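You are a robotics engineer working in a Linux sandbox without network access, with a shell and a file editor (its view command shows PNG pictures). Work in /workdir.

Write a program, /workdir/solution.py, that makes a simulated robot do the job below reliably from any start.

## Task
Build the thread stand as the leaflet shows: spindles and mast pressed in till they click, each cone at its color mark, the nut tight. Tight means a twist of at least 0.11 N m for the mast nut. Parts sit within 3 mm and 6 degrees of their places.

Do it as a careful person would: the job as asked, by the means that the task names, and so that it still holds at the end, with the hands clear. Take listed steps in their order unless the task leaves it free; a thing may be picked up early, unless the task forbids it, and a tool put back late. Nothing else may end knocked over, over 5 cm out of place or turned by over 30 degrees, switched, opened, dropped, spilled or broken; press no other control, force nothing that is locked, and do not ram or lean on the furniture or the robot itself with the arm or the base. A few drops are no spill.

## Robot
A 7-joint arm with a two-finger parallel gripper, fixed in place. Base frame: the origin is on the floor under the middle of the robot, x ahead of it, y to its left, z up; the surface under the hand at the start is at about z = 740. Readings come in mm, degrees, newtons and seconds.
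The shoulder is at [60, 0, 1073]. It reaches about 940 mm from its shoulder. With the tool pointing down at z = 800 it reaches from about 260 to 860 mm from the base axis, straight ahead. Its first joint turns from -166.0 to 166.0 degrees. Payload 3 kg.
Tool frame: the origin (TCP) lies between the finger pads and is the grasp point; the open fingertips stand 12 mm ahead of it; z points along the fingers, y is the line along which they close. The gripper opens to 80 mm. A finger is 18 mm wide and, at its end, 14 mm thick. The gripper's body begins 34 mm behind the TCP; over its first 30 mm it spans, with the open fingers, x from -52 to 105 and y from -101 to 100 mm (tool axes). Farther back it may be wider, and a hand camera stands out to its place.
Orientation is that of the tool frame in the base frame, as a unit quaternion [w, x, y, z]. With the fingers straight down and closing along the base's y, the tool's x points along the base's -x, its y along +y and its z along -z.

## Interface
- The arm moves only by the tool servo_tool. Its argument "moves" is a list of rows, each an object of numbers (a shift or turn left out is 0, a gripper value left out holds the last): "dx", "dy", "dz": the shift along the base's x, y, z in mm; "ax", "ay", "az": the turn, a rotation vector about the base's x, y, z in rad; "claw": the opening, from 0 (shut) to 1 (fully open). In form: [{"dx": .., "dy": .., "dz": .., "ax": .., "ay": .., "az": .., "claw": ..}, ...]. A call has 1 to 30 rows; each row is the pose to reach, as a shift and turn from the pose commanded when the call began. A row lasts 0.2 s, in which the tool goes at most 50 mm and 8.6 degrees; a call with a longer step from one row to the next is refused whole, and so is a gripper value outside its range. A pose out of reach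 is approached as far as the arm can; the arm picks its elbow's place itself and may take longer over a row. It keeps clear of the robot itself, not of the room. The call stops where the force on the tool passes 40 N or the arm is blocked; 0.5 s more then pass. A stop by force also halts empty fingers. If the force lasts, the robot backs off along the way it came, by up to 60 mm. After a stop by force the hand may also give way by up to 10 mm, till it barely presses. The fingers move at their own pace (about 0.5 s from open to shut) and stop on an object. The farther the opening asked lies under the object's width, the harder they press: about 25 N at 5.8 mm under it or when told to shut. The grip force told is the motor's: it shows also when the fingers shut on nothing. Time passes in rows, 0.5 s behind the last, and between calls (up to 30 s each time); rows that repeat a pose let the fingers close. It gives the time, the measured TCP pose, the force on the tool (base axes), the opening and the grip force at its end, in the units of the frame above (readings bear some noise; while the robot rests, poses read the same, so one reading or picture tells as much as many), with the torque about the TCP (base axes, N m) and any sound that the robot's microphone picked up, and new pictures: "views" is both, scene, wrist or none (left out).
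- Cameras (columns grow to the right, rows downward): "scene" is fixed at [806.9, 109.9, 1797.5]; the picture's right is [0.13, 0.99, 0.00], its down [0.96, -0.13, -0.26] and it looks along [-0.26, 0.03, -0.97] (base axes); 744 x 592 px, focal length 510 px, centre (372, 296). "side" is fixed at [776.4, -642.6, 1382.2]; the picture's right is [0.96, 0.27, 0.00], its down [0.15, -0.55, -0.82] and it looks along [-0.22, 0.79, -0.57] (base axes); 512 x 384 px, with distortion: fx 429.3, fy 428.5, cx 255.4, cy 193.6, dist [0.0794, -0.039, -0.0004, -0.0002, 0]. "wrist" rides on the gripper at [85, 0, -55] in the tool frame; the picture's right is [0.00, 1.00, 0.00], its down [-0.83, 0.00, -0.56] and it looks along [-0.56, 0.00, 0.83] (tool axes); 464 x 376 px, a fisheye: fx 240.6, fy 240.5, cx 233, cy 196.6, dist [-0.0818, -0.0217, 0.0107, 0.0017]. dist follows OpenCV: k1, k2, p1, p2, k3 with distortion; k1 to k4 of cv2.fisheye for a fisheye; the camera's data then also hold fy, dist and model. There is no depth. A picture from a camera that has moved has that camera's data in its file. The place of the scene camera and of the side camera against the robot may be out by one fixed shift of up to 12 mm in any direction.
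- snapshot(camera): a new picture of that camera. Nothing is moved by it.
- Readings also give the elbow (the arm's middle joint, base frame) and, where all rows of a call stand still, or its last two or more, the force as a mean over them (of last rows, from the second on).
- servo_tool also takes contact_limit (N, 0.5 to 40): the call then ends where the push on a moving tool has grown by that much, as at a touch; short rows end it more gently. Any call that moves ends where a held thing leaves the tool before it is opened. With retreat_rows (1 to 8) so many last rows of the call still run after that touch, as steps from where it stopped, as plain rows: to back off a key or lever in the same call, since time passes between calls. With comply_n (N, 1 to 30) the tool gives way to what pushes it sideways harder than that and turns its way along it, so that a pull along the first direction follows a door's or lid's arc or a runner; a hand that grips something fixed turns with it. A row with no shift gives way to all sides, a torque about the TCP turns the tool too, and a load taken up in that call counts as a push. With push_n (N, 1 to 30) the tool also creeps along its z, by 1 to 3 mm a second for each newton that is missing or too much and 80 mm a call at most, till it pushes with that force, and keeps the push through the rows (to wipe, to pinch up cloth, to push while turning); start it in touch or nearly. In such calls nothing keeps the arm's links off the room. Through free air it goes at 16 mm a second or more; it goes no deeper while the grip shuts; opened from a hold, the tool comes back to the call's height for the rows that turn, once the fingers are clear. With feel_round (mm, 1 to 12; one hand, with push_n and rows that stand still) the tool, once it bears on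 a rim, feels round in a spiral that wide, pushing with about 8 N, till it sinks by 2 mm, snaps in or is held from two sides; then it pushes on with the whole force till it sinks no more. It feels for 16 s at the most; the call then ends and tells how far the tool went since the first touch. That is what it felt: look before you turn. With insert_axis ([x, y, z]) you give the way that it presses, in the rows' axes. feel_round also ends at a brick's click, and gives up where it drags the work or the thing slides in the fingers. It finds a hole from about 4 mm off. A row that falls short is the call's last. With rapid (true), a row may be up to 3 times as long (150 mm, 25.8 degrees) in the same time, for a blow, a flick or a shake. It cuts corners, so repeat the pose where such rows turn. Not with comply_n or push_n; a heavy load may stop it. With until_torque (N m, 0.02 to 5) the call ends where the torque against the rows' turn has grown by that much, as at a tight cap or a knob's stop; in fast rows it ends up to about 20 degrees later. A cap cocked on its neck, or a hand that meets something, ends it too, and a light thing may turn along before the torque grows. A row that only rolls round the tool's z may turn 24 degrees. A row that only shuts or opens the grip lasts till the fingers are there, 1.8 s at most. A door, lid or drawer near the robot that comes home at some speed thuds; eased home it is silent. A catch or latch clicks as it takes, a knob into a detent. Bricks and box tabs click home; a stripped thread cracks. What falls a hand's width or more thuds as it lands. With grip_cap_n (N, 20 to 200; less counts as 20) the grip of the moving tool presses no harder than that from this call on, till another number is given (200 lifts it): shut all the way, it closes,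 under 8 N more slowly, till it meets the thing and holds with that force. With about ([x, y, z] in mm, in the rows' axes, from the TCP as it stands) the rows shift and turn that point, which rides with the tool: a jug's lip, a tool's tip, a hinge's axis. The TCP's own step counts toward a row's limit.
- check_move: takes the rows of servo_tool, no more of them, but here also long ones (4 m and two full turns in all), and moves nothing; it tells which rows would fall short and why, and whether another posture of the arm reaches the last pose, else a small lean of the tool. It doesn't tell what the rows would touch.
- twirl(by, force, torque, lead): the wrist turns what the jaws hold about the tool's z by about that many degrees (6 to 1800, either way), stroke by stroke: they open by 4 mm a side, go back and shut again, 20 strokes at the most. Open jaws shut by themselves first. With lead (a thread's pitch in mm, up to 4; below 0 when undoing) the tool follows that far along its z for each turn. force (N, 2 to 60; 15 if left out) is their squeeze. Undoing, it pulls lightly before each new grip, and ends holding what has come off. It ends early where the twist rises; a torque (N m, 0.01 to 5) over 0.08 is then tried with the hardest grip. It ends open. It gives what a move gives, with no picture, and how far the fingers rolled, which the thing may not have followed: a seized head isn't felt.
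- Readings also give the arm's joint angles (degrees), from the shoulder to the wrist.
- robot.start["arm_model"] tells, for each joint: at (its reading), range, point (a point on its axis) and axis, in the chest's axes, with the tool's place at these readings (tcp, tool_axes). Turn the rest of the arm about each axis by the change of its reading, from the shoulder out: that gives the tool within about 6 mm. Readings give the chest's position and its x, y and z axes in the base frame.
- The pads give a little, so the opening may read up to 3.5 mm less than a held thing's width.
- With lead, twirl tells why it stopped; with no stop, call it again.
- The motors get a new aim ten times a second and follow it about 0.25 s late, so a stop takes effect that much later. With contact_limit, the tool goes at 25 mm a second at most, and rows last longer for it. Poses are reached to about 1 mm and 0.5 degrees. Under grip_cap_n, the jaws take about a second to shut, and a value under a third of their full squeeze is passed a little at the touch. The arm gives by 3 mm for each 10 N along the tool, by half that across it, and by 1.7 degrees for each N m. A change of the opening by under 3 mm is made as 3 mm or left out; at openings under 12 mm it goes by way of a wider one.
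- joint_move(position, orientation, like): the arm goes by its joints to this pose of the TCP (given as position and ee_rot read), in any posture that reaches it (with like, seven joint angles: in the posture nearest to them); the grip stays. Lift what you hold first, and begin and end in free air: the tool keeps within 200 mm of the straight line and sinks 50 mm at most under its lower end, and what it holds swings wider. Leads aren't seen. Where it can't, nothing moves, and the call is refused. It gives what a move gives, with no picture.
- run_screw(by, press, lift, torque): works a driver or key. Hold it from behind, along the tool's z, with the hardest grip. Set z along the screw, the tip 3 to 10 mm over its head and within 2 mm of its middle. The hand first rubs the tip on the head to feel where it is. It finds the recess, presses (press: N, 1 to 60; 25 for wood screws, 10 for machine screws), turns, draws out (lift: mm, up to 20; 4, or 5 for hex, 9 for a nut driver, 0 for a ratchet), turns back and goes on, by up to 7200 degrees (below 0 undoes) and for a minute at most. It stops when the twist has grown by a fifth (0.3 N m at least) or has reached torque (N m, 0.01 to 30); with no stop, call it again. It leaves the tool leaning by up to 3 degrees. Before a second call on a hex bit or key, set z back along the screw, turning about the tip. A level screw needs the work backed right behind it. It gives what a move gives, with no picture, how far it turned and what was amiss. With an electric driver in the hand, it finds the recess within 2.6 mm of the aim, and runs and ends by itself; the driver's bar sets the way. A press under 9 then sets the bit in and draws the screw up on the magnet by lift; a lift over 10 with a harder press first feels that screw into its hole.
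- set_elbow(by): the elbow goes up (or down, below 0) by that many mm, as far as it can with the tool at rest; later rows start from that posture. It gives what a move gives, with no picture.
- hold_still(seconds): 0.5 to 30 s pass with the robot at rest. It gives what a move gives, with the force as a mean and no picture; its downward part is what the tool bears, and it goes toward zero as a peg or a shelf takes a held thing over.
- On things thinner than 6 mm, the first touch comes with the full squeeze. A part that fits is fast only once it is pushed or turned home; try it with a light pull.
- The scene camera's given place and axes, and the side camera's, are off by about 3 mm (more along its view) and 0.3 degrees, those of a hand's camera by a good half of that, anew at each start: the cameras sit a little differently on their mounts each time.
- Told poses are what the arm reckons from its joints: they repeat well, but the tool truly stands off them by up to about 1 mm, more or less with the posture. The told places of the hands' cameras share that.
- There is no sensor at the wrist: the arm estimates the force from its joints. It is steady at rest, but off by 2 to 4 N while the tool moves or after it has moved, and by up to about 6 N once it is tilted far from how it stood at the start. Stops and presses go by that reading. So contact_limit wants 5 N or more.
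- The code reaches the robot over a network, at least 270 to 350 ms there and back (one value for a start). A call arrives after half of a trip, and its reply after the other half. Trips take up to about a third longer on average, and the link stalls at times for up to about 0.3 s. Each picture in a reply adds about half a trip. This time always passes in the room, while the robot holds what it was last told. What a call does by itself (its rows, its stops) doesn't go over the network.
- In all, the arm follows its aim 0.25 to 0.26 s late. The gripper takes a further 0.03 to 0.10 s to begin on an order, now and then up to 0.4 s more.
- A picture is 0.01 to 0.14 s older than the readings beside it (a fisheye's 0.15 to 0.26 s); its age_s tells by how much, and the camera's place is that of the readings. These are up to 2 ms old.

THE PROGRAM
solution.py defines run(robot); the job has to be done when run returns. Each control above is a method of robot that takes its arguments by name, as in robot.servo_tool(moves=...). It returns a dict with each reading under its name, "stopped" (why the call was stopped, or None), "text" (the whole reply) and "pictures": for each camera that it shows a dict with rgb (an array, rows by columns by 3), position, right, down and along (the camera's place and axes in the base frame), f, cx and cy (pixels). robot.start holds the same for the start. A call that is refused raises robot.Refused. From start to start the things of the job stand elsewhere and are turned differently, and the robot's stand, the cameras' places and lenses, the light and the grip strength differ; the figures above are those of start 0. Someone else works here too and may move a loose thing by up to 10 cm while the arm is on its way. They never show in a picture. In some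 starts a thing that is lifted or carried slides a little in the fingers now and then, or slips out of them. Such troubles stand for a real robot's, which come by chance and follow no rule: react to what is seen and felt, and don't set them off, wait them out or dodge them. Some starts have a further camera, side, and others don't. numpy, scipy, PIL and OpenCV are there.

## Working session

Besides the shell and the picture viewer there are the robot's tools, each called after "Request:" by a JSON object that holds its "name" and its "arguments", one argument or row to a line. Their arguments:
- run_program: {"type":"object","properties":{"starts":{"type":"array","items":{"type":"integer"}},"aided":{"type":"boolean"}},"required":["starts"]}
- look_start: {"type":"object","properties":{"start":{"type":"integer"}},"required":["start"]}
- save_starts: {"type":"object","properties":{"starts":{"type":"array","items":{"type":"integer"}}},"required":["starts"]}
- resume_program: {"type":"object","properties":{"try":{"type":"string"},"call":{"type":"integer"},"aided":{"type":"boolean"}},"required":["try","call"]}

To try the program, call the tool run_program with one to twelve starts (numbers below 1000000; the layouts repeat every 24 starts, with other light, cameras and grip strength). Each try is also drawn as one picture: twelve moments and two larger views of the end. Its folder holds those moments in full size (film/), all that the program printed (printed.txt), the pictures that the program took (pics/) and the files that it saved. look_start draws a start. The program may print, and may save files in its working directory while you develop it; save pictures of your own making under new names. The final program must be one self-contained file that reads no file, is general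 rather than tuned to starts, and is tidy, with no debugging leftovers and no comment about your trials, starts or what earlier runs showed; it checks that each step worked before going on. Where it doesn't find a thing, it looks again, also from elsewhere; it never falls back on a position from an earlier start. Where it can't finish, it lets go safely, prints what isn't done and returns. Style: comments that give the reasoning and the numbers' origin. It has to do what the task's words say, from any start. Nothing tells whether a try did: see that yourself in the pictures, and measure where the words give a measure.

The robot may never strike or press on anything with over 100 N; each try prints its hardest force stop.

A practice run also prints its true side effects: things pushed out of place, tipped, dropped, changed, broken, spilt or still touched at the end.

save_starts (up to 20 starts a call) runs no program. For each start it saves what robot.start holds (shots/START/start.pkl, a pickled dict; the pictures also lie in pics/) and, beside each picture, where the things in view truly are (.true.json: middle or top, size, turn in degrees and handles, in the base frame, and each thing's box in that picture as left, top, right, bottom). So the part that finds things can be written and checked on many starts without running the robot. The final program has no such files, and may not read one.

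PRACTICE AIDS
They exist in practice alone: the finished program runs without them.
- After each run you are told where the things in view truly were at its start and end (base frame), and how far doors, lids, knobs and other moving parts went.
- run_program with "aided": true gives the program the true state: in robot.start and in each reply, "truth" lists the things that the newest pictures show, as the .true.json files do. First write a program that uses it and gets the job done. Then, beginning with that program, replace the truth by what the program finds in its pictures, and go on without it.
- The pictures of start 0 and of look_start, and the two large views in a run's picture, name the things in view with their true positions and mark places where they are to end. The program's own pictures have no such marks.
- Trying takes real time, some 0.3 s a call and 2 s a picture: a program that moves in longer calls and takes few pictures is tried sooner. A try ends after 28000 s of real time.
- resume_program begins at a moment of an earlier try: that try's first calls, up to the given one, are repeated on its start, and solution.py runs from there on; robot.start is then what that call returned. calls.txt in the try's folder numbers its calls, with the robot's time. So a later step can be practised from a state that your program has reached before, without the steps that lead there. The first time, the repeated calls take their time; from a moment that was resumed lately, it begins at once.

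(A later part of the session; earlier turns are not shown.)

```bash
cd /workdir && cat src/f_space.py src/g_eyes.py
```

```text
# ---------------------------------------------------------------------------- room to move

CAMERA = np.array([85.0, 0.0, -55.0])       # the hand camera's place in the tool's frame


@lru_cache(maxsize=None)
def hand_skin(opening):
    """Points on the fingers and on the rest of the hand, closer together than a rod is thick."""
    fingers, body, camera = hand_blocks(opening)
    rest = np.vstack([block.skin(7.5) for block in body + camera])
    return np.vstack([block.skin(5) for block in fingers]), rest[rest[:, 2] > -119]


class Space:
    """What stands where, and the moves that keep the hand and its load clear of it."""

    REACHED_HEIGHT = 980.0      # up to here the hand can rise from every pose that is chosen

    def __init__(self, arm):
        self.arm = arm
        fixed = fixtures()
        self.floors, self.fixed = fixed[:3], fixed[3:]
        self.things = []        # parts and the bar, loose or built in
        self.load = None        # what the hand holds, in the tool's frame

    def covers(self, but=None):
        """What may hide a part or be in its way."""
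        return self.fixed + [thing for thing in self.things if thing is not but]

    def room(self, pose, opening, taken=None, floors=True):
        """The hand's clearance from what stands about; below 0 where it can't go.

        Only the fingers may come close to the floors (table, board, base) and to the thing
        that is to be taken.
        """
        fingers, rest = (pose.out(points) for points in hand_skin(round(opening)))
        wrist = pose.origin - np.outer(np.arange(125, 260, 25), pose.axes[:, 2])
        others = self.covers(taken)
        near = self.floors + [taken] * (taken is not None)
        if floors and (clearance(fingers, near, 1) < 0.6 or clearance(rest, near, 3) < 2.5):
            return -1.0
        room = clearance(fingers, others, 30) - 1.5
        if room > 0:
            room = clearance(rest, others, room + 3) - 3
        return min(room, clearance(wrist, others + self.floors, 90) - 52)

    def ranked(self, options, opening, taken=None, rise=0):
        """Yields the options (cost, pose, ...) that the arm can take, best first.

        The pose has to be in reach from above, too. Less than 20 mm of room adds to the cost.
        """
        options, waiting = sorted(options, key=lambda option: option[0]), []
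        for first in range(0, len(options), 40):
            some = options[first:first + 40]
            poses = [option[1].at_height(max(z, option[1].origin[2] + up))
                     for option in some
                     for z, up in ((0, 0), (870, rise), (self.REACHED_HEIGHT, rise))]
            reached, wrists, _ = self.arm.reaches(poses)
            for i, option in enumerate(some):
                while waiting and waiting[0][0] <= option[0]:
                    yield heapq.heappop(waiting)[2]
                if not reached[3 * i:3 * i + 3].all():
                    continue
                room = min(self.room(option[1], opening, taken),
                           clearance(wrists[3 * i][None], self.floors + self.fixed, 120) - 80)
                if room > 0:
                    crowding = 6 * max(0.0, 1 - room / 20) ** 2
                    heapq.heappush(waiting, (option[0] + crowding, first + i, option))
        while waiting:
            yield heapq.heappop(waiting)[2]

    def best(self, options, opening, taken=None, rise=0):
        """The best option that the robot confirms it can get to from here, or None."""
        for option in islice(self.ranked(options, opening, taken, rise), 10):
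            path = self.route(option[1].shifted(rise * UP), opening)
            if path and self.arm.could_follow(path + [option[1]]):
                return option
        return None

    def turning_cost(self, pose):
        """A small cost for turning the hand far, or near to the end of its last joint."""
        heading, lean = heading_and_lean(pose.axes)
        twist = wrap(heading - bearing(pose.origin - self.arm.shoulder), 45)
        now = wrap(heading_and_lean(self.arm.aim.axes)[0]
                   - bearing(self.arm.aim.origin - self.arm.shoulder), 45)
        return abs(twist - now) / 200 + (abs(twist - 45) / 130) ** 4

    def ascent(self, pose, z):
        """Corners of the way from a pose up to a height; the stretched arm is drawn in on top."""
        top = pose.at_height(max(z, pose.origin[2]))
        if top.origin[2] <= max(self.REACHED_HEIGHT, pose.origin[2]):
            return [pose, top]
        inward = unit((self.arm.shoulder - top.origin) * [1, 1, 0])
        tops = [top.shifted(inward * step) for step in (0, 30, 60, 100, 150)]
        drawn_in = self.arm.reaches(tops)[0].argmax()
        bend = pose.at_height(max(self.REACHED_HEIGHT, pose.origin[2]))
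        return [pose, bend, tops[drawn_in]] if drawn_in else [pose, top]

    def route(self, goal, opening):
        """Rows that go up, swing across at the least safe height and come down at the goal."""
        start, shoulder = self.arm.aim, self.arm.shoulder
        load = self.load.skin(8) if self.load is not None else None
        speed = Arm.FAST if load is None else 0.8 * Arm.FAST
        z = min(max(start.origin[2], goal.origin[2]), self.REACHED_HEIGHT)
        if length((goal.origin - start.origin)[:2]) > 130:
            # Loose things may have been moved since they were seen; the tallest is a cone.
            points = np.vstack([*hand_skin(round(opening)), *[load] * (load is not None)])
            hanging = max(-(points @ pose.axes[2]).min() for pose in (start, goal))
            z = max(z, BOARD + CONES["red"].height + 20 + hanging)
        for z in np.arange(z, 1200, 20):
            up, down = self.ascent(start, z), self.ascent(goal, z)[::-1]
            across = up[1:] + arc(up[-1], down[0], shoulder, 22) + down[:-1]
            if all(self.room(pose, opening, floors=False) > 12
                   and (load is None or clearance(pose.out(load), self.covers(), 16) > 15)
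                   for pose in across):
                legs = [*[line(a, b, speed) for a, b in zip(up, up[1:])],
                        arc(up[-1], down[0], shoulder, speed),
                        *[line(a, b, 0.7 * speed) for a, b in zip(down, down[1:])]]
                return [pose for leg in legs for pose in leg]
        return None

    def travel(self, goal, opening=None):
        path = self.route(goal, max(self.arm.opening, opening or 0))
        if path is None:
            raise Failed("no clear way for the hand")
        self.arm.move(path, opening)

    def view_of(self, target, distance, heading, slant=10.0):
        """Takes a picture of the target from as near to this way as the arm can.

        The slant is that of the line of sight, from straight down toward the heading.
        """
        options = []
        for turned, tilt, more, farther in product(
                (0, 20, -20, 45, -45, 90, -90, 135, -135, 180), (0, 20, -20, 40), (0, 15, 30),
                (0, 50, 110)):
            # The camera sees from just behind the tool's z to 55 degrees ahead of it.
            if -4 <= slant + more - tilt <= 46:
                axes, angle = hand_down(heading + turned, tilt), np.radians(slant + more)
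                eye = target + (distance + farther) * (
                    np.cos(angle) * UP - np.sin(angle) * compass(heading + turned))
                options.append((abs(turned) / 30 + abs(tilt) / 12 + more / 15 + farther / 40,
                                Pose(eye - axes @ CAMERA, axes)))
        option = self.best(options, 80 if self.load is None else self.arm.opening)
        if option is None:
            raise Failed("no place to look from")
        self.travel(option[1])
        return self.arm.look()


# ---------------------------------------------------------------------------- finding things

class Lost(Failed):
    """A part is not where it was last seen."""


class Eyes:
    """Finds the kit and its parts, and keeps the picture of the table up to date."""

    # Points that the hand camera looks at to cover the board and the table round it.
    SURVEY = ((330, -40), (330, -220), (110, -260), (-110, -260), (-330, -230), (-330, -10))
    GROUND = (-540, 540, -365, 130)

    def __init__(self, space):
        self.space, self.arm = space, space.arm

    def find_kit(self, scene):
        """Sets the kit's frame: roughly from the scene camera, then from the base's holes."""
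        arm = self.arm
        for aside in (50, -100, None):
            kit, quality = kit_in_scene(View(scene))
            if quality > 0.4:
                arm.set_frame(kit)
                if self.calibrate_on_base():
                    return
            if aside is not None:
                # The arm may have hidden the board: swing it away, high up, and look again.
                side = bearing(arm.aim.origin - arm.shoulder) + aside
                arm.go(arm.aim.at_height(1120), Arm.FAST)
                goal = Pose(arm.shoulder + 420 * compass(side), hand_down(side)).at_height(1120)
                arm.move(arc(arm.aim, goal, arm.shoulder, Arm.FAST))
                scene = arm.look("scene").picture
        raise Failed("the stand's base is not to be seen")

    def calibrate_on_base(self):
        """Looks at the base's five holes from several sides. False if they aren't there."""
        arm, sightings = self.arm, []
        middle = BASE_HOLES.mean(axis=0)
        for distance, heading, slant in ((270, 90, 15), (190, 160, 20), (170, 90, 35),
                                         (170, 90, 5), (190, 20, 20), (200, -60, 15)):
            view = self.space.view_of(middle, distance, heading, slant)
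            found = dark_holes(view, (-190, 190, -190, -30), BASE, 8.5)
            pairs = match_holes(found, BASE_HOLES, 5.0)
            if len(pairs) >= (4 if sightings else 5):
                sightings.append((view.picture, [i for i, _ in pairs],
                                  view.project(np.array([point for _, point in pairs]))))
                kit, arm.mount, error = calibrate(sightings, arm.kit)
                arm.set_frame(kit)
            elif not sightings and distance < 200:
                return False
        return len(sightings) >= 3 and error < 1.0

    def read_marks(self):
        """The colours of the marks on the base's front, in the order of the spindle holes."""
        top = np.array([[x, y, BASE] for x in range(-130, 131, 20) for y in (-145, -105)], float)
        patch = np.array([[x, 0, z] for x in (-6, -3, 0, 3, 6) for z in (-12.5, -11, -9.5)])
        for heading, slant in ((90, 45), (70, 55), (110, 35)):
            view = self.space.view_of(np.array([0, BASE_AREA[2], 760.0]), 200, heading, slant)
            # The base's top is white, which gives the camera's colour cast.
            view.white = self.arm.white = np.median(view.colours(view.project(top)), axis=0)
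            share = {(colour, i): view.has_colour(colour, patch + [x, BASE_AREA[2], BASE]).mean()
                     for colour in CONES for i, x in enumerate(SPINDLE_HOLES[:, 0])}
            order = max(permutations(CONES), key=lambda o: sum(share[c, i] for i, c in enumerate(o)))
            if sum(share[colour, i] > 0.4 for i, colour in enumerate(order)) >= 3:
                return order
        raise Failed("the colour marks can't be read")

    def find_rods(self):
        """Looks along the rack, whose six holes are 40 mm apart, for the spindles and masts."""
        holes = [np.array([RACK_AREA[0] + 17 + 40 * i, -10, BOARD]) for i in range(6)]
        views = [self.space.view_of(np.array([x, -10, 820.0]), 170, heading, 30)
                 for x, heading in ((-345, 90), (-225, 70))]
        for hole in holes:
            tried = []
            for kind in (SPINDLE, LOWER_MAST, UPPER_MAST):
                # A mast's shoulder rests on the rack, and a spindle's foot on the board.
                rod = Part.standing(kind, hole + UP * 2 * (kind is not SPINDLE))
                rod, _ = slide(views, rod, 2.5, self.space.fixed)
                tried.append(settle(views, rod, self.space.fixed))
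            rod, score = max(tried, key=lambda pair: pair[1])
            if score > ROD_SEEN:
                self.space.things.append(rod)

    def note_parts(self, views, area, wanted):
        """Adds what the views show of the wanted parts (how many of each kind)."""
        space = self.space
        for kind, count in wanted.items():
            space.things += discover(views, kind, area, space.floors[2:] + space.covers(), count)

    def survey(self, wanted, heading=90):
        views = [self.space.view_of(np.array([x, y, 760.0]), 260, heading, 12) for x, y in self.SURVEY]
        self.note_parts(views, self.GROUND, wanted)

    def search(self, kind, near):
        """Looks for one more part of a kind: round a place, then all over from two sides."""
        count = len(self.space.things)
        if near is not None:
            target = np.array([near[0], near[1], 760.0])
            views = [self.space.view_of(target, 240, heading, slant)
                     for heading, slant in ((90, 5), (45, 25))]
            area = np.clip(np.repeat(near[:2], 2) + [-170, 170, -170, 170],
                           np.repeat(self.GROUND[::2], 2), np.repeat(self.GROUND[1::2], 2))
            self.note_parts(views, area, {kind: 1})
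        for heading in (90, 30):
            if len(self.space.things) == count:
                self.survey({kind: 1}, heading)
        if len(self.space.things) == count:
            raise Failed(f"no {kind.name} is to be seen")

    def forget(self, part):
        self.space.things.remove(part)
        raise Lost("it isn't where it was last seen")

    def renew(self, part, seen):
        self.space.things[self.space.things.index(part)] = seen
        return seen

    def look_at(self, part, heading):
        """Looks down on a part from close by. Gives the part as it is now, and the view."""
        in_hole = part.kind.rod and part.tilt < 10
        # What is tall shows only its top from straight above.
        tall = part.kind.height * np.cos(np.radians(part.tilt)) > 60
        view = self.space.view_of(part.point(part.kind.grip), 170 if part.kind is BAR else 130,
                                  heading, 20 if in_hole else 30 if tall else 5)
        covers = self.space.covers(part)
        if in_hole or part.kind is BAR:
            seen, score = settle([view], slide([view], part, 3, covers)[0], covers)
        else:
            seen, score = recognise([view], part.kind, part.middle, 10, covers)
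        if score < (ROD_SEEN if in_hole else SEEN):
            self.forget(part)
        return self.renew(part, seen), view

    def look_again(self, part, first):
        """Checks from where the hand is that the part is still there, and fits it to both views."""
        view, covers = self.arm.look(), self.space.covers(part)
        if slide([view], part, 5, covers)[1] < ROD_SEEN:
            self.forget(part)
        return self.renew(part, settle([first, view], part, covers)[0])

    def check_load(self):
        """Measures how the held part sits in the fingers. It may have slid down or swung."""
        view, covers = self.arm.look(), self.space.covers()
        held = self.space.load.moved(view.tool)
        slid, score = slide([view], held, 14, covers, ways=(UP,))
        if score < likeness([view], held, covers)[0] + 0.08:
            slid = held
        seen = fit([view], slid, (0.7, 0.2, 1.0, 0.7, 2.5, 0.7 if held.kind is BAR else 2.5),
                   covers, view.tool.axes, view.tool.origin)
        if likeness([view], seen, covers)[0] > ROD_SEEN:
            self.space.load = seen.moved(view.tool.inverse())

    def height_over(self, target):
        """How far above its seat a part is seen from where the hand is, or None if it isn't."""
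        view, covers = self.arm.look(), self.space.covers()
        seen, score = slide([view], target, 4, covers, ways=(UP,))
        if score < SURE:
            stuck, stuck_score = slide([view], target.shifted(35 * UP), 32, covers, ways=(UP,))
            if stuck_score > score + 0.1:
                seen, score = stuck, stuck_score
        return seen.middle[2] - target.middle[2] if score > ROD_SEEN else None
```

```bash
cd /workdir && cat src/h_hands.py src/i_job.py src/z_run.py
```

```text
# ---------------------------------------------------------------------------- handling parts

# How far the hand can lie over before it meets a table that its fingertips are near: with the
# camera underneath (a slant above 0), and the other way.
FLATTEST = (-58.0, 33.0)


def righting_lean(kind):
    """A lean from which a part still drops back on its foot: half of that at which it tips."""
    return 0.0 if kind.rod else 0.55 * np.degrees(np.arctan2(kind.radii[0], 0.45 * kind.height))


def slant_of(part, axes):
    """The angle between the fingers and the part's axis, signed as the tilt of hand_down."""
    return float(np.degrees(np.arctan2(-part.axis @ axes[:, 0], -part.axis @ axes[:, 2])))


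def placeable(kind, slant):
    """Whether a part held at this slant can go straight to its place."""
    return abs(slant) < (62 if kind.rod or kind in CONES.values() else 8 if kind is NUT else 25)


class Hands:
    """Picks parts up, carries them and lets them go."""

    def __init__(self, space, eyes):
        self.space, self.eyes, self.arm = space, eyes, space.arm

    def grasps(self, part):
        """Ways to take a part, as (cost, pose). The fingers close across its axis."""
        kind, options = part.kind, []
        if kind is BAR:     # rolled by about 16 degrees, the hand fits between base and leaflet
            choices = [(roll ** 2 / 25, part.pose.axes @ turn(side * roll * EX) @ hand_down(heading))
                       for roll, side, heading in product((0, 16, 17.5, 19), (1, -1), (0, 180))]
        else:
            choices = []
            frame = turn(swing(UP, part.axis)) if part.tilt > 3 else np.eye(3)
            first = bearing(part.axis) if part.tilt > 8 else 0
            slants = np.arange(-50, 51, 10) if part.tilt < 8 else np.arange(-175, 181, 5)
            for slant, spin in product(slants, range(0, 360, 15 if part.tilt < 35 else 180)):
                axes = frame @ hand_down(first + spin, slant)
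                tilt = angle_between(axes[:, 2], -UP)
                left = abs(slant - np.clip(slant, *FLATTEST))   # its lean if it is stood down
                if placeable(kind, slant):
                    cost = abs(slant) / 5 + tilt / 30
                elif left <= righting_lean(kind):
                    cost = 12 + left / 4 + tilt / 15
                else:
                    cost = 30 + tilt / 10
                if tilt < 60 and (part.tilt > 35 or abs(slant) < 60):
                    choices.append((cost, axes))
        fingers = hand_skin(round(kind.width + 8))[0]
        for cost, axes in choices:
            pose = Pose(part.point(kind.grip if part.tilt < 35 else min(kind.grip, kind.height - 8)), axes)
            # The fingertips stay over what the part rests on.
            points = pose.out(fingers[fingers[:, 2] > 0])
            sunk = max(0.0, (floor_under(points) - points[:, 2]).max() + 1.0)
            if sunk < 14:
                pose = pose.shifted(sunk * way_up(pose))
                options.append((cost + sunk / 4 * (kind is PAD) + self.space.turning_cost(pose), pose))
        return options

    def choose_grasp(self, part):
        """The best grasp and the opening for it: 18 mm more than the part, less where it's tight."""
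        options = self.grasps(part)
        width = part.kind.width_at(part.kind.grip)
        choices = [(option, opening) for opening in (width + 18, width + 9)
                   for option in [self.space.best(options, opening, part)] if option]
        if not choices:
            raise Failed("the hand can't get at it")
        option, opening = min(choices, key=lambda c: c[0][0] - c[1] / 5)
        return option[1], opening

    def take(self, part):
        """Looks at a part twice, goes down to it by touch, grips it and lifts it."""
        arm, space = self.arm, self.space
        grasp, opening = self.choose_grasp(part)
        part, view = self.eyes.look_at(part, heading_and_lean(grasp.axes)[0])
        for _ in range(3):
            grasp, opening = self.choose_grasp(part)
            hover = self.hover_for(grasp, part, opening)
            if arm.misses(hover) < 8:
                break
            space.travel(hover, opening)
            # It may have been moved meanwhile, so the last look is from right above it.
            part = self.eyes.look_again(part, view)
        arm.go(hover, opening=opening)
        if arm.feel(grasp, 7, 6) and length(arm.pose.origin - grasp.origin) > 2.5:
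            arm.go(hover)
            space.things.remove(part)
            raise Lost("the hand met something on its way down")
        space.things.remove(part)
        if not self.clamp(part.kind):
            closed_at = arm.opening
            arm.grip(opening)
            arm.go(hover)
            raise Lost(f"the fingers closed to {closed_at:.0f} mm")
        # The pads centre the part between them and square it to their faces.
        load = part.moved(arm.pose.inverse())
        squared = turn(swing(load.pose.axes[:, 1], EY * np.sign(load.pose.axes[1, 1]))
                       if part.kind is BAR else swing(load.axis, load.axis * [1, 0, 1]))
        pinch = load.point(max(part.kind.grip - 4, part.kind.height / 2))
        space.load = load.moved(Pose(pinch * [1, 0, 1] - squared @ pinch, squared))
        arm.go(arm.aim.shifted(way_up(grasp) * 30), 10)

    def clamp(self, kind):
        """Closes the fingers. True if they stop on something as wide as a part of this kind."""
        arm = self.arm
        # Foam is pinched by 12 mm, which holds it with about 8 N. It may spring off the pads
        # at the first touch, which ends the call early.
        closed, gives = (PAD.width - 14, 17) if kind is PAD else (0, 9)
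        for _ in range(3):
            if not arm.grip(closed):
                break
        return arm.squeeze > 2.5 and max(kind.width_at(kind.grip) - gives, 3) < arm.opening < kind.width_at(kind.grip) + 5

    @staticmethod
    def hover_for(grasp, part, opening):
        """The pose on the way to the grasp with the fingertips 15 mm short of the part."""
        up = way_up(grasp)
        near = part.skin(8)
        near = near[np.linalg.norm(np.cross(near - grasp.origin, up), axis=1) < 45]
        fingers = grasp.out(hand_skin(round(opening))[0])
        return grasp.shifted(up * ((near @ up).max() - (fingers @ up).min() + 15))

    def holding(self, target):
        """The hand's poses that put the held part at the target, turned every way round."""
        load = self.space.load
        spins = (0, 180) if load.kind is BAR else range(0, 360, 15)
        return [target.pose @ Pose(np.zeros(3), turn(UP * spin)) @ load.pose.inverse() for spin in spins]

    def bring(self, target, onto, entry, drops=(0,)):
        """Carries the held part to hang over its target. entry is how far it sinks in.

        Gives the hand's pose for the target, and how far short of that it has to let go; None
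        if the part can't be put there with this hold.
        """
        arm, space = self.arm, self.space
        if not placeable(target.kind, slant_of(space.load, np.eye(3))):
            return None
        for _ in range(3):
            options = [(drop / 6 + space.turning_cost(pose), pose.shifted(drop * UP), drop)
                       for pose in self.holding(target) for drop in drops]
            option = space.best(options, target.kind.width_at(target.kind.grip) + 10, onto, entry + 20)
            if option is None:
                return None
            goal, before = option[1].shifted(-option[2] * UP), space.load
            space.travel(goal.shifted((entry + 20) * UP))
            self.eyes.check_load()
            better = goal @ before.pose @ space.load.pose.inverse()
            if length(better.origin - goal.origin) < 2.5 and length(turn_between(goal.axes, better.axes)) < 3:
                break
        arm.go(better.shifted((entry + 5) * UP), 10)
        return better, option[2]

    def let_go(self):
        """Takes any push off, opens by 6 mm a side (more for foam) and rises clear of the part."""
        arm = self.arm
        opening = PAD.width + 9 if self.space.load.kind is PAD else arm.opening + 12
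        self.space.load = None
        arm.follow([arm.pose] * 3, opening)
        arm.go(arm.aim.shifted(45 * way_up(arm.aim)))

    def free_spots(self, radius):
        """Level places with room round them, as (cost, point on the floor)."""
        ring = radius * np.array([compass(a) for a in range(0, 360, 45)])
        things = self.space.floors[2:] + self.space.covers()
        spots = []
        for x, y in product(np.arange(-490, 491, 35.0), np.arange(-300, -30, 30.0)):
            spot = np.array([x, y, 0.0])
            floors = floor_under(spot + ring)
            spot[2] = floors[0]
            room = clearance(spot + np.outer((4, 20), UP), things, 150) - radius
            if np.ptp(floors) == 0 and room > 25:
                spots.append((-room / 30 + length((spot - self.arm.aim.origin)[:2]) / 250
                              + abs(length((spot - self.arm.shoulder)[:2]) - 540) / 100, spot))
        return sorted(spots, key=lambda pair: pair[0])[:30]

    def resting_options(self):
        """Poses of the hand that stand the held part down or lay it down, as (cost, pose).

        A part that can't be stood up with this hold is laid across the arm's reach, the way
        in which the hand can lie over farthest.
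        """
        load, shoulder = self.space.load, self.arm.shoulder
        kind, skin, options = load.kind, load.skin(8), []
        slant = slant_of(load, np.eye(3))
        spots = self.free_spots(kind.width / 2 + 12)
        for tilt in {*np.arange(-55, 56, 5.0), float(np.clip(slant, -58, 58))}:
            lean = abs(wrap(slant - tilt))
            if lean <= righting_lean(kind):
                cost, lying = lean / 5, False
            elif abs(lean - 92) < (30 if kind is HOLDER else 8):
                cost, lying = 20 + abs(lean - 92) / 6 + abs(tilt) / 10, True
            else:
                continue
            for heading in range(0, 360, 15):
                axes = hand_down(heading, tilt)
                points = skin @ axes.T
                offset = [*(axes @ load.middle)[:2], points[:, 2].min()]
                for spot_cost, spot in spots:
                    radial = abs(np.cos(np.radians(heading - bearing(spot - shoulder))))
                    options.append((cost + spot_cost + 8 * radial * lying, Pose(spot - offset, axes)))
        return options

    def parking_options(self):
        """Poses of the hand that lay the bar on the table beside the board."""
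        options = []
        for x, y in product((-500, -475, 475, 500), (-190, -150, -110, -70)):
            bar = Bar([x, y, TABLE + 4], 90)
            room = clearance(bar.skin(20), self.space.covers(), 70)
            away = length((bar.middle - self.arm.shoulder)[:2])
            options += [(-room / 10 + abs(away - 520) / 150 + self.space.turning_cost(pose), pose)
                        for pose in self.holding(bar) if room > 15]
        return options

    def set_down(self):
        """Puts the held part on a free spot, to be taken again with a better hold."""
        arm, space = self.arm, self.space
        options = self.parking_options() if space.load.kind is BAR else self.resting_options()
        # Where the fingertips stand out under the part, it drops the last few millimetres.
        option = space.best([(cost + drop / 2, pose.shifted(drop * UP))
                             for cost, pose in options for drop in (0, 2.5, 5, 8)],
                            space.load.kind.width + 10)
        if option is None:
            raise Failed("there is no room to set it down")
        space.travel(option[1].shifted(18 * UP))
        arm.feel(option[1].shifted(-1 * UP), 5, 3)
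        part = space.load.moved(arm.pose)
        lowest = min(part.skin(8), key=lambda point: point[2])
        part = part.shifted((floor_under(part.middle) - lowest[2]) * UP)
        if part.kind is not BAR and part.tilt <= righting_lean(part.kind) + 3:
            foot = part.point(0)
            part = Part.standing(part.kind, [*foot[:2], floor_under(foot)])
        self.let_go()
        space.things.append(part)
        return part


def way_up(pose):
    """The steepest way along the fingers' faces: the hand goes that way without pushing the part."""
    return unit(UP - pose.axes[2, 1] * pose.axes[:, 1])


# ---------------------------------------------------------------------------- the job

class Job:
    """The leaflet's steps."""

    TRIES = 8       # for one part; standing a fallen one up takes three of them

    def __init__(self, robot):
        self.robot = robot
        self.arm = Arm(robot)
        self.space = Space(self.arm)
        self.eyes = Eyes(self.space)
        self.hands = Hands(self.space, self.eyes)
        self.left, self.built = [], []      # steps still to do, and parts in their places
        self.taking = None          # the part that the hand last went for
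        self.last_place = None      # where a part was when it got lost

    def steps(self, colours):
        """Each part at its seat, with what it goes onto and how it is fitted there."""
        spindles = [Part.standing(SPINDLE, hole - HOLE_DEPTH * UP) for hole in SPINDLE_HOLES]
        lower = Part.standing(LOWER_MAST, MAST_HOLE - HOLE_DEPTH * UP)
        upper = Part.standing(UPPER_MAST, lower.point(LOWER_MAST.height - HOLE_DEPTH))
        shoulder = upper.point(116)
        on_pads = SPINDLE_HOLES + PAD.height * UP
        return [
            *[(spindle, None, self.press_in) for spindle in spindles],
            *[(Part.standing(PAD, hole), spindle, self.slip_on)
              for hole, spindle in zip(SPINDLE_HOLES, spindles)],
            *[(Part.standing(HOLDER, foot), spindle, self.slip_on)
              for foot, spindle in zip(on_pads, spindles)],
            (lower, None, self.press_in),
            *[(Part.standing(CONES[colour], foot), spindle, self.slip_on)
              for colour, foot, spindle in zip(colours, on_pads, spindles)],
            (upper, lower, self.press_in),
            (Bar(shoulder + BAR.height / 2 * UP), upper, self.slip_on),
            (Part.standing(NUT, shoulder + BAR.height * UP), upper, self.screw_on)]

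    def run(self):
        try:
            self.prepare()
            self.build()
            print("The thread stand is built.")
        except (Failed, self.robot.Refused) as trouble:
            names = ", ".join(step[0].kind.name for step in self.left) or "all parts"
            print(f"Stopped: {trouble}. Not fitted: {names}.")
        self.withdraw()

    def prepare(self):
        eyes = self.eyes
        eyes.find_kit(self.robot.start["pictures"]["scene"])
        self.left = self.steps(eyes.read_marks())
        eyes.find_rods()
        eyes.note_parts([self.space.view_of(np.array([0, 0, 769.0]), 170, 90, 15)],
                        (-200, 200, -100, 40), {BAR: 1})
        eyes.survey({**dict.fromkeys(CONES.values(), 1), PAD: 4, NUT: 1, HOLDER: 4})
        # The hand fits between the leaflet and the base only while the base is bare, so the
        # bar is picked up early and waits on the table.
        self.attempt(BAR, self.hands.set_down)

    def build(self):
        while self.left:
            target, onto, fit_it = self.left[0]
            self.attempt(target.kind, lambda: self.build_in(target, onto, fit_it))
            self.left.pop(0)

    def attempt(self, kind, action):
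        """Takes a part of this kind and runs the action with it, till that succeeds."""
        for _ in range(self.TRIES):
            try:
                if self.space.load is None:
                    self.hands.take(self.loose_part(kind))
                if action():
                    return
            except Failed as trouble:
                print(f"{kind.name}: {trouble}")
                self.recover(trouble)
        raise Failed(f"the {kind.name} could not be fitted")

    def loose_part(self, kind):
        """The loose part of this kind that is easiest to take; it is searched for if need be."""
        def loose():
            return [part for part in self.space.things if part.kind is kind and part not in self.built]

        def effort(part):
            option = next(self.space.ranked(self.hands.grasps(part), kind.width + 12, part), None)
            return 99 if option is None else option[0]

        if self.last_place is not None or not loose():
            near, self.last_place = self.last_place, None
            self.eyes.search(kind, near)
        part = min(loose(), key=effort)
        self.taking = part
        return part

    def recover(self, trouble):
        """Gets the hand clear after a step that failed."""
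        arm, space = self.arm, self.space
        if isinstance(trouble, Lost):
            self.last_place = self.taking.middle
        if isinstance(trouble, Slipped) and not self.hands.clamp(space.load.kind):
            self.last_place, space.load = space.load.moved(arm.pose).middle, None
            arm.grip(min(arm.opening + 30, 80))
        arm.follow(line(arm.aim, arm.pose.shifted(40 * UP), 10))

    def build_in(self, target, onto, fit_it):
        """Puts the held part in its place. False if it had to be set down for a better hold."""
        if not fit_it(target, onto):
            self.hands.set_down()
            return False
        self.space.things.append(target)
        self.built.append(target)
        return True

    def above(self, goal):
        return self.arm.pose.origin[2] - goal.origin[2]

    def press_in(self, target, onto):
        """Presses a spindle or mast into its hole till it clicks."""
        arm = self.arm
        brought = self.hands.bring(target, onto, HOLE_DEPTH)
        if brought is None:
            return False
        goal = brought[0]
        arm.feel(goal.shifted(-2 * UP), 7)
        clicked = arm.heard("snap", "click")
        if not clicked and self.above(goal) > HOLE_DEPTH - 5:       # on the rim
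            arm.feel_round(12)
            clicked = arm.heard("snap", "click")
        # The catch takes up to 25 N, for which the arm gives by 8 mm.
        for limit in (28, 34):
            if not clicked:
                arm.feel(arm.aim.shifted(-(max(self.above(goal), 0) + 11) * UP), limit, 3)
                clicked = arm.heard("snap", "click")
        if not clicked:
            raise Failed("it did not click")
        self.hands.let_go()
        return True

    def slip_on(self, target, onto):
        """Threads a pad, holder, cone or the bar on its rod and sees that it is down."""
        arm = self.arm
        entry = onto.point(onto.kind.height)[2] - target.point(0)[2]
        # The hand's body meets the spindle's top before a pad or holder is down, so those
        # slide the rest of the way.
        brought = self.hands.bring(target, onto, entry, range(0, 46, 3) if target.kind in (PAD, HOLDER) else (0,))
        if brought is None:
            return False
        goal, short = brought
        if arm.feel(goal.shifted(short * UP), 6, 5) and self.above(goal) > max(entry - 8, short + 4):
            arm.feel_round(8)
            if self.above(goal) > max(entry - 8, short + 4):
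                raise Failed("it did not go on")
            if self.above(goal) > short + 2:
                arm.feel(arm.aim.at_height(goal.origin[2] + short), 8)
        self.hands.let_go()
        height = self.eyes.height_over(target)
        return True

    def screw_on(self, target, onto):
        """Sets the nut on the stud and turns it till it is tight."""
        arm = self.arm
        entry = onto.point(onto.kind.height)[2] - target.point(0)[2]
        brought = self.hands.bring(target, onto, entry)
        if brought is None:
            return False
        goal = brought[0]
        arm.feel(goal, 6, 3)
        if self.above(goal) > entry - 1.5:
            arm.feel_round(6)
        for _ in range(6):
            # 0.15 N m leaves a margin over the 0.11 asked for. The thread's pitch is 1 mm.
            reply = arm.note(self.robot.twirl(by=720, force=15, torque=0.15, lead=1.0))
            arm.aim = arm.pose
            if "rose to the torque" in reply["text"]:
                break
        self.hands.let_go()
        return True

    def withdraw(self):
        """Sets down what is still held and takes the hand up and away from the stand."""
        arm, space = self.arm, self.space
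        try:
            if space.load is not None:
                self.hands.set_down()
            side = bearing(arm.aim.origin - arm.shoulder)
            space.travel(Pose(arm.shoulder + 400 * compass(side), hand_down(side)).at_height(1120))
        except (Failed, self.robot.Refused) as trouble:
            print(f"The hand could not withdraw: {trouble}.")


def run(robot):
    Job(robot).run()
```

```bash
cd /workdir && cat dev_wrap.py mkres.py lg.py t2.py fake.py tail_x.py show.sh; ls runs | tail -30
```

```text
# ============================================================ development wrapper (not in the final file)
import pickle as _pk, time as _tm, traceback as _tb
np.set_printoptions(precision=1, suppress=True, linewidth=200)
_R = None
def _log(*a):
    _R.txt.write(f'[{_R.n} t{_R.t:.0f}] ' + ' '.join(str(x) for x in a) + '\n'); _R.txt.flush()
class _Rec:
    def __init__(s, robot):
        global _R; _R = s
        s._r = robot; s.start = robot.start; s.Refused = robot.Refused; s.n = 0; s.t0 = _tm.time(); s.t = 0
        s.f = open('log.pkl', 'wb'); s.txt = open('log.txt', 'w'); s.truth = robot.start.get('truth', [])
        s.save('start', {}, robot.start)
    def save(s, name, kw, r):
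        r = dict(r)
        if r.get('pictures'):
            r['pictures'] = {k: dict(v, rgb=cv2.imencode('.jpg', v['rgb'][..., ::-1], [cv2.IMWRITE_JPEG_QUALITY, 97])[1]) for k, v in r['pictures'].items()}
        _pk.dump((name, kw, r), s.f); s.f.flush()
    def __getattr__(s, name):
        def call(**kw):
            if hasattr(s, 'job'): _pk.dump(('state', _state(s.job), {}), s.f)
            try:
                r = getattr(s._r, name)(**kw)
            except s._r.Refused as e:
                s.save(name, kw, dict(refused=str(e))); _log('REFUSED', name, e); raise
            s.n += 1; s.t = r.get('time', s.t); s.truth = r.get('truth', s.truth)
            s.save(name, kw, r)
            extra = [l[:110] for l in r['text'].splitlines() if l.startswith(('heard', 'stopped', 'the tool went', 'fingers rolled')) or 'out of reach' in l]
            opts = {k: v for k, v in kw.items() if k not in ('moves', 'camera', 'insert_axis')}
            if name != 'check_move' and (extra or opts):
                _log('   ', name, opts, 'z', round(r['position'][2], 1), 'F', np.array(r['force']), 'op', r['opening'], [e.split(';')[0].replace('the force on the tool changed by as much as was asked', 'touch') for e in extra])
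            return r
        return call
def _d(p):
    return None if p is None else f'{p.kind.name} {p.middle} T{p.tilt:.1f}/{bearing(p.axis):.0f}' + (f' yaw {bearing(p.pose.axes[:,0]):.1f}' if p.kind is BAR else '')
def _plain(p): return (p.kind.name, p.pose.origin, p.pose.axes)
def _state(j):
    a, sp = j.arm, j.space
    return dict(n=_R.n, kit=(a.kit.origin, a.kit.axes), mount=a.mount, white=a.white, aim=(a.aim.origin, a.aim.axes), things=[_plain(t) for t in sp.things if t not in j.built],
                load=sp.load and _plain(sp.load), nleft=len(j.left), last_place=j.last_place)
def _true(arm, p):
    key = {'foam pad': 'foam pad', 'cone holder': 'cone holder', 'spindle': 'spindle', 'guide bar': 'guide bar'}.get(p.kind.name, p.kind.name.replace(' cone', ' thread'))
    c = [(arm.kit.into(np.array(t['centre'], float)) - p.middle, t['tilt']) for t in _R.truth if key in t['name']]
    c = [x for x in c if length(x[0]) < 25]
    return 'true-est %s T%s' % min(c, key=lambda x: length(x[0])) if c else ''
def _tag(name, eyes, part):
    a = eyes.arm
    _pk.dump(('tag', dict(name=name, n=_R.n, kit=(a.kit.origin, a.kit.axes), mount=a.mount, white=a.white, tool=(a.pose.origin, a.pose.axes), opening=a.opening,
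                          part=part and _plain(part), things=[_plain(t) for t in eyes.space.things]), {}), _R.f)
def _wrap(cls, name, after):
    old = getattr(cls, name)
    def new(self, *a, **k):
        pre = self.space.load if hasattr(self, 'space') else None
        try: r = old(self, *a, **k)
        except Failed as e:
            _log(name, 'FAILED', type(e).__name__, e, *[_d(x) for x in a if isinstance(x, Part)]); raise
        after(self, r, pre, *a); return r
    setattr(cls, name, new)
_look = Arm.look
def _look2(self, camera='wrist'):
    v = _look(self, camera); _R.view = v
    if hasattr(_R, 'job') and camera == 'wrist':
        sp = _R.job.space; _tag('look', _R.job.eyes, sp.load and sp.load.moved(self.pose))
    return v
Arm.look = _look2
def _sc(self, p): return round(float(likeness([_R.view], p, self.space.covers(p))[0]), 2)
_wrap(Eyes, 'find_kit', lambda s, r, pre, *a: _log('kit', s.arm.kit.origin, round(bearing(s.arm.kit.axes[:, 0]), 1), s.arm.mount.round(2).tolist(), 'shoulder', s.arm.shoulder))
_wrap(Eyes, 'read_marks', lambda s, r, pre: _log('marks', r))
_wrap(Eyes, 'find_rods', lambda s, r, pre: _log('rods', [_d(p) for p in s.space.things]))
_wrap(Eyes, 'note_parts', lambda s, r, pre, v, a, w: _log('noted', [_d(p) for p in s.space.things if p.kind in w]))
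_wrap(Eyes, 'look_at', lambda s, r, pre, p, h: _log('look_at', _d(r[0]), 'L', _sc(s, r[0]), 'was', p.middle - r[0].middle, _true(s.arm, r[0])))
_wrap(Eyes, 'look_again', lambda s, r, pre, p, v: _log('look_again', _d(r), 'L', _sc(s, r), 'was', p.middle - r.middle, _true(s.arm, r)))
def _cl(s, r, pre):
    n = s.space.load; h = n.moved(s.arm.pose)
    _log('check_load', n.kind.name, 'L', _sc(s, pre.moved(s.arm.pose)), '->', _sc(s, h), 'shift', n.point(n.kind.grip) - pre.point(n.kind.grip), 'foot', n.point(0) - pre.point(0), 'turn', turn_between(pre.pose.axes, n.pose.axes), _true(s.arm, h))
_wrap(Eyes, 'check_load', _cl)
_wrap(Eyes, 'height_over', lambda s, r, pre, t: _log('height_over', t.kind.name, r if r is None else round(r, 1), 'L', _sc(s, t), _true(s.arm, t)))
def _hl(p): h, l = heading_and_lean(p.axes); return f'head {h:.0f} lean {length(l):.0f}'
_wrap(Hands, 'take', lambda s, r, pre, p: _log('TOOK', p.kind.name, _hl(s.arm.pose), 'slant', round(slant_of(s.space.load, np.eye(3))), 'op', s.arm.opening, s.arm.squeeze, 'load', s.space.load.point(p.kind.grip)))
_wrap(Hands, 'bring', lambda s, r, pre, t, *a: _log('brought', t.kind.name, r and (_hl(r[0]), 'goal z', round(r[0].origin[2], 1), 'short', r[1], 'off', (s.arm.pose.origin - r[0].origin)[:2])))
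_wrap(Hands, 'set_down', lambda s, r, pre: _log('SET DOWN', _d(r), _hl(s.arm.pose)))
_wrap(Job, 'build_in', lambda s, r, pre, t, *a: _log('BUILT' if r else 'not built', t.kind.name, '\n'))
def run(robot):
    robot = _Rec(robot); robot.job = job = Job(robot)
    try: job.run()
    except Exception:
        _log(_tb.format_exc()); print(_tb.format_exc()[-700:])
    print('calls', robot.n, 'time', round(robot.t), 'real', round(_tm.time() - robot.t0))
"""mkres.py run call [nleft] -> tail_res.py: the state after that call, for resume_program (append own tail defining after(job))."""
import sys,pickle,base64
from rd import *
run,call=sys.argv[1],int(sys.argv[2]); L=read(run)
st={k:v for k,v in L[0][2].items() if k in('arm_model','chest position','chest axes')}
off=0
if L[0][0]=='start' and 'offset' in L[0][1]: off=L[0][1]['offset']
S=[k for n,k,r in L if n=='state' and k['n']==call]
if S: S=S[0]
else:
    S=dict([k for n,k,r in L if n=='tag' and k['n']<=call][-1],nleft=int(sys.argv[3]),load=None,last_place=None,aim=None,old=True)
def plain(x):
    if isinstance(x,np.ndarray): return x.tolist()
    if isinstance(x,dict): return {k:plain(v) for k,v in x.items()}
    if isinstance(x,(list,tuple)): return [plain(v) for v in x]
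    if isinstance(x,np.generic): return x.item()
    return x
open('tail_res.py','w').write(f'''
_S, _ST, _CALL = {plain(S)!r}, {plain(st)!r}, {call}
_K = {{k.name: k for k in (SPINDLE, LOWER_MAST, UPPER_MAST, PAD, HOLDER, NUT, BAR, *CONES.values())}}
def _thing(t):
    p = Bar(t[1]) if t[0] == 'guide bar' else Part(_K[t[0]], t[1]); p.pose = Pose(t[1], t[2]); return p
def after(job):
    job.prepare = lambda: None; job.run()
def run(robot):
    robot.start = dict(_ST, **robot.start)
    robot = _Rec(robot); robot.n = _CALL; job = Job(robot); a = job.arm
    a.set_frame(Pose(*_S['kit'])); a.mount, a.white = np.array(_S['mount']), np.array(_S['white'])
    if _S['aim']: a.aim = Pose(*_S['aim'])
    steps = job.steps(('yellow', 'green', 'red', 'blue')); done = len(steps) - _S['nleft']
    job.left, job.built = steps[done:], [s[0] for s in steps[:done]]
    loose = [_thing(t) for t in _S['things']]
    if _S.get('old'): loose = [p for p in loose if not inside(BASE_AREA, p.middle)]
    job.space.things = loose + job.built; job.space.load = _S['load'] and _thing(_S['load'])
    job.last_place = None if _S['last_place'] is None else np.array(_S['last_place'])
    robot.job = job
    try: after(job)
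    except Exception:
        _log(_tb.format_exc()); print(_tb.format_exc()[-700:])
    print('calls', robot.n, 'time', round(robot.t), 'real', round(_tm.time() - robot.t0))
''')
"""Views of a dev run: lg.load(run) -> {call number: View with .part, .things}."""
from rd import *
exec(src())
from mont import mont
np.set_printoptions(precision=1,suppress=True,linewidth=200)
KINDS={k.name:k for k in (SPINDLE,LOWER_MAST,UPPER_MAST,PAD,HOLDER,NUT,BAR,*CONES.values())}
def thing(t):
    p=Bar(t[1]) if t[0]=='guide bar' else Part(KINDS[t[0]],t[1]); p.pose=Pose(t[1],t[2]); return p
def load(run):
    L=read(run); out={}
    for i,(n,k,r) in enumerate(L):
        if n=='tag':
            r=decode(L[i-1][2]); kit=Pose(*k['kit']); v=View(r['pictures']['wrist'],kit,np.array(k['mount']),np.array(k['white']))
            v.tool=Pose(*k['tool']); f,b,_=hand_blocks(k['opening'],v.tool); v.hand=f+b[:3]; v.opening=k['opening']
            v.part=k['part'] and thing(k['part']); v.things=[thing(t) for t in k['things']]
            v.truth=[dict(t,at=kit.into(np.array(t['centre'],float))) for t in r.get('truth',[])]; out[k['n']]=v
    return out
def draw(v,parts,covers=(),scale=2,crop=None,gain=1.3,col=(0,255,0),text=''):
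    im=cv2.convertScaleAbs(cv2.resize(v.rgb[...,::-1].astype(np.uint8),None,fx=scale,fy=scale,interpolation=cv2.INTER_CUBIC),alpha=gain)
    for p in parts:
        pts,_,bold,_=edges_in(v,p,covers)
        for q,b in zip((v.project(pts)+.5)*scale-.5,bold): cv2.circle(im,tuple(np.round(q).astype(int).tolist()),1,col if b else (255,0,255),-1)
    if crop:
        c=(v.project(parts[0].middle)*scale).astype(int); im=cv2.copyMakeBorder(im,crop,crop,crop,crop,0); c=np.clip(c,0,np.array(im.shape[1::-1])-2*crop-1); im=im[c[1]:c[1]+2*crop,c[0]:c[0]+2*crop].copy()
    cv2.putText(im,str(text),(4,16),0,.55,(0,255,255),1)
    return im
if __name__=='__main__':
    import sys
    V=load(sys.argv[1]); sc=float(sys.argv[2]); ims=[]
    for n in map(int,sys.argv[3:]):
        v=V[max(k for k in V if k<=n)]; ims.append(draw(v,[v.part] if v.part else v.things,scale=sc,text=n))
    mont(ims,'v/a.png',min(len(ims),int(1900/(464*sc))),1)
def crop(v,pt,half,sc,parts=(),text='',gain=1.4):
    im=draw(v,parts,scale=sc,gain=gain); c=np.clip((v.project(np.array(pt,float))*sc).astype(int),0,np.array(im.shape[1::-1])-1)
    im=cv2.copyMakeBorder(im,half,half,half,half,0); im=im[c[1]:c[1]+2*half,c[0]:c[0]+2*half].copy(); cv2.putText(im,str(text),(4,16),0,.55,(0,255,255),1); return im
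# dry run of planning with the fake robot and pictures replaced by a perfect eye
from ds import *
from fake import Fake
import time,sys
s=int(sys.argv[1]); V=load(s); L=read(f'009_start{s}'); k=[k for n,k,r in L if n=='tag'][0]
f=Fake(0); f.start=decode(L[0][2]); f.p=np.array(f.start['position'],float); f.R=Rotation.from_quat(np.roll(f.start['ee_rot'],-1))
j=Job(f); j.arm.set_frame(Pose(*k['kit']).at_height(0)); sp=j.space
T={(t['name'],tuple(t['centre'])):t for v in V if v.name in('survey','marks') for t in v.truth}
for t in T.values():
    kd=kind_of(t['name'])
    if kd and kd is not SPINDLE:
        tl=np.radians(t['tilt']); sp.things.append(Part(kd,t['at'],np.cos(tl)*UP+np.sin(tl)*(EY if t['at'][1]>0 else -EY)))
sp.things+=[Part.standing(SPINDLE,[x,-10,749]) for x in (-385,-345,-305,-265)]+[Part.standing(LOWER_MAST,[-225,-10,751]),Part.standing(UPPER_MAST,[-185,-10,751]),Bar([0,0,765.]),Part.standing(NUT,[300,-260,749])]
E=j.eyes; E.look_at=lambda p,h:(sp.view_of(p.point(p.kind.grip),130,h,5) and p,None); E.look_again=lambda p,v:p; E.check_load=lambda:None; E.height_over=lambda t:0
f.twirl=lambda **k:dict(f.rep(),text='rose to the torque')
old=f.servo_tool
def servo(moves,**k):
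    r=old(moves,**k); r['finger_force']=25; r['text']='heard: snap'
    if moves[0].get('claw')==0: f.op=r['opening']=2*j.taking.kind.radius(j.taking.kind.grip-12)
    return r
f.servo_tool=servo
def hl(p): h,l=heading_and_lean(p.axes); return f'h{h:.0f} l{length(l):.0f}'
ot=Hands.take
def take(s,p): ot(s,p); print('took',p.kind.name,p.middle,round(p.tilt),hl(s.arm.pose),'sl',round(slant_of(sp.load,np.eye(3))),end=' | ')
Hands.take=take
ob=Hands.bring
def bring(s,*a): r=ob(s,*a); print(r and (hl(r[0]),r[1]),f't{f.t:.0f} cpu{time.process_time():.0f}'); return r
Hands.bring=bring
osd=Hands.set_down
def sd(s): r=osd(s); print('set',r.middle,round(r.tilt),hl(s.arm.pose)); return r
Hands.set_down=sd
j.attempt(BAR,j.hands.set_down)
for t,o,fi in j.steps(('yellow','green','red','blue')): j.attempt(t.kind,lambda:j.build_in(t,o,fi))
j.withdraw()
"""A stand-in robot without physics or pictures, to catch plain errors before a real run."""
from rd import *
from scipy.spatial.transform import Rotation
class Fake:
    class Refused(Exception): pass
    def __init__(s,n):
        s.start=pickle.load(open(f'shots/{n}/start.pkl','rb')); s.p=np.array(s.start['position'],float); s.R=Rotation.from_quat(np.roll(s.start['ee_rot'],-1)); s.t=0; s.op=80
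    def rep(s,**k): return dict(position=s.p.tolist(),ee_rot=np.roll(s.R.as_quat(),1).tolist(),opening=s.op,finger_force=0,stopped=None,text='',time=s.t,**{'joint angles':[]},**k)
    def servo_tool(s,moves,**k):
        assert 1<=len(moves)<=30
        lp,lR=np.zeros(3),Rotation.identity()
        for m in moves:
            d=np.array([m.get(a,0) for a in ('dx','dy','dz')]); R=Rotation.from_rotvec([m.get(a,0) for a in ('ax','ay','az')])
            assert np.linalg.norm(d-lp)<=50,np.linalg.norm(d-lp); assert np.degrees((R*lR.inv()).magnitude())<=8.6,np.degrees((R*lR.inv()).magnitude())
            lp,lR=d,R; s.op=m.get('claw',s.op/80)*80
        s.p=s.p+lp; s.R=lR*s.R; s.t+=.2*len(moves)+.9; return s.rep()
    def check_move(s,moves): s.t+=.35; return dict(text='every row is in reach')
    def set_elbow(s,by): return s.rep()
    def snapshot(s,camera): s.t+=.5; return dict(pictures={camera:s.start['pictures'][camera]})
def after(job):
    sp, a = job.space, job.arm
    rod = Part(SPINDLE, [-25.2, -40.9, 753], compass(171.8))
    def see(near):
        vs = [sp.view_of(near, 190, h, s) for h, s in ((90, 5), (150, 20))]
        R = find_fallen_rod(vs, SPINDLE, np.repeat(near[:2], 2) + [-110, 110, -110, 110], sp.floors[2:] + sp.covers(), [])
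        print('rod', [(r.middle, round(r.tilt), round(bearing(r.axis))) for r in R]); r = R[0]
        return Part(SPINDLE, [*r.middle[:2], floor_under(r.middle) + 4], r.axis * [1, 1, 0])
    def drag(rod, by, push):
        opts = [(abs(wrap(2 * (h - bearing(rod.axis) - 90))) / 20 + sp.turning_cost(p), p) for h in range(0, 360, 10)
                for p in [Pose(rod.middle + 18 * UP, hand_down(h))] if sp.room(p.shifted(by), 1) > 0]
        p = sp.best(opts, 1)[1]
        sp.travel(p.shifted(6 * UP), 0); print(_hl(p), 'touch', a.feel(p.shifted(-4 * UP), 5, 1.5), a.pose.origin)
        print(a.follow([a.aim] * 3 + line(a.aim, a.aim.shifted(by), 5), push_n=push), a.pose.origin, a.reply['force']); a.aim = a.pose
        a.go(a.aim.shifted(30 * UP), 8)
        return see(rod.middle + by)
    way = lambda r: r.axis * np.sign(r.axis[0])
    rod = drag(rod, -50 * way(rod), 6)
    rod = drag(rod, 20 * np.cross(UP, way(rod)), 6)
    rod = drag(rod, -20 * np.cross(UP, way(rod)), 6)
    rod = drag(rod, -60 * EX, 10)
#!/bin/bash
sed -e 's/ T \[[^]]*\]//; s/ q \[[^]]*\]//; s/the force on the tool changed by as much as was asked; the commanded pose now lies on the row.s line, as far along as the tool got/LIMIT/; s/ None {}//; s/  */ /g' $1/printed.txt | cut -c1-300
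009_start53
009_start54
009_start57
009_start58
009_start59
009_start63
009_start64
009_start69
009_start70
010_start48
010_start53
011_start0
011_start53
011_start59
012_start0
013_start0
014_start100
014_start101
014_start102
014_start103
014_start104
014_start105
014_start106
014_start107
014_start96
014_start97
014_start98
014_start99
015_start103
016_start103
```

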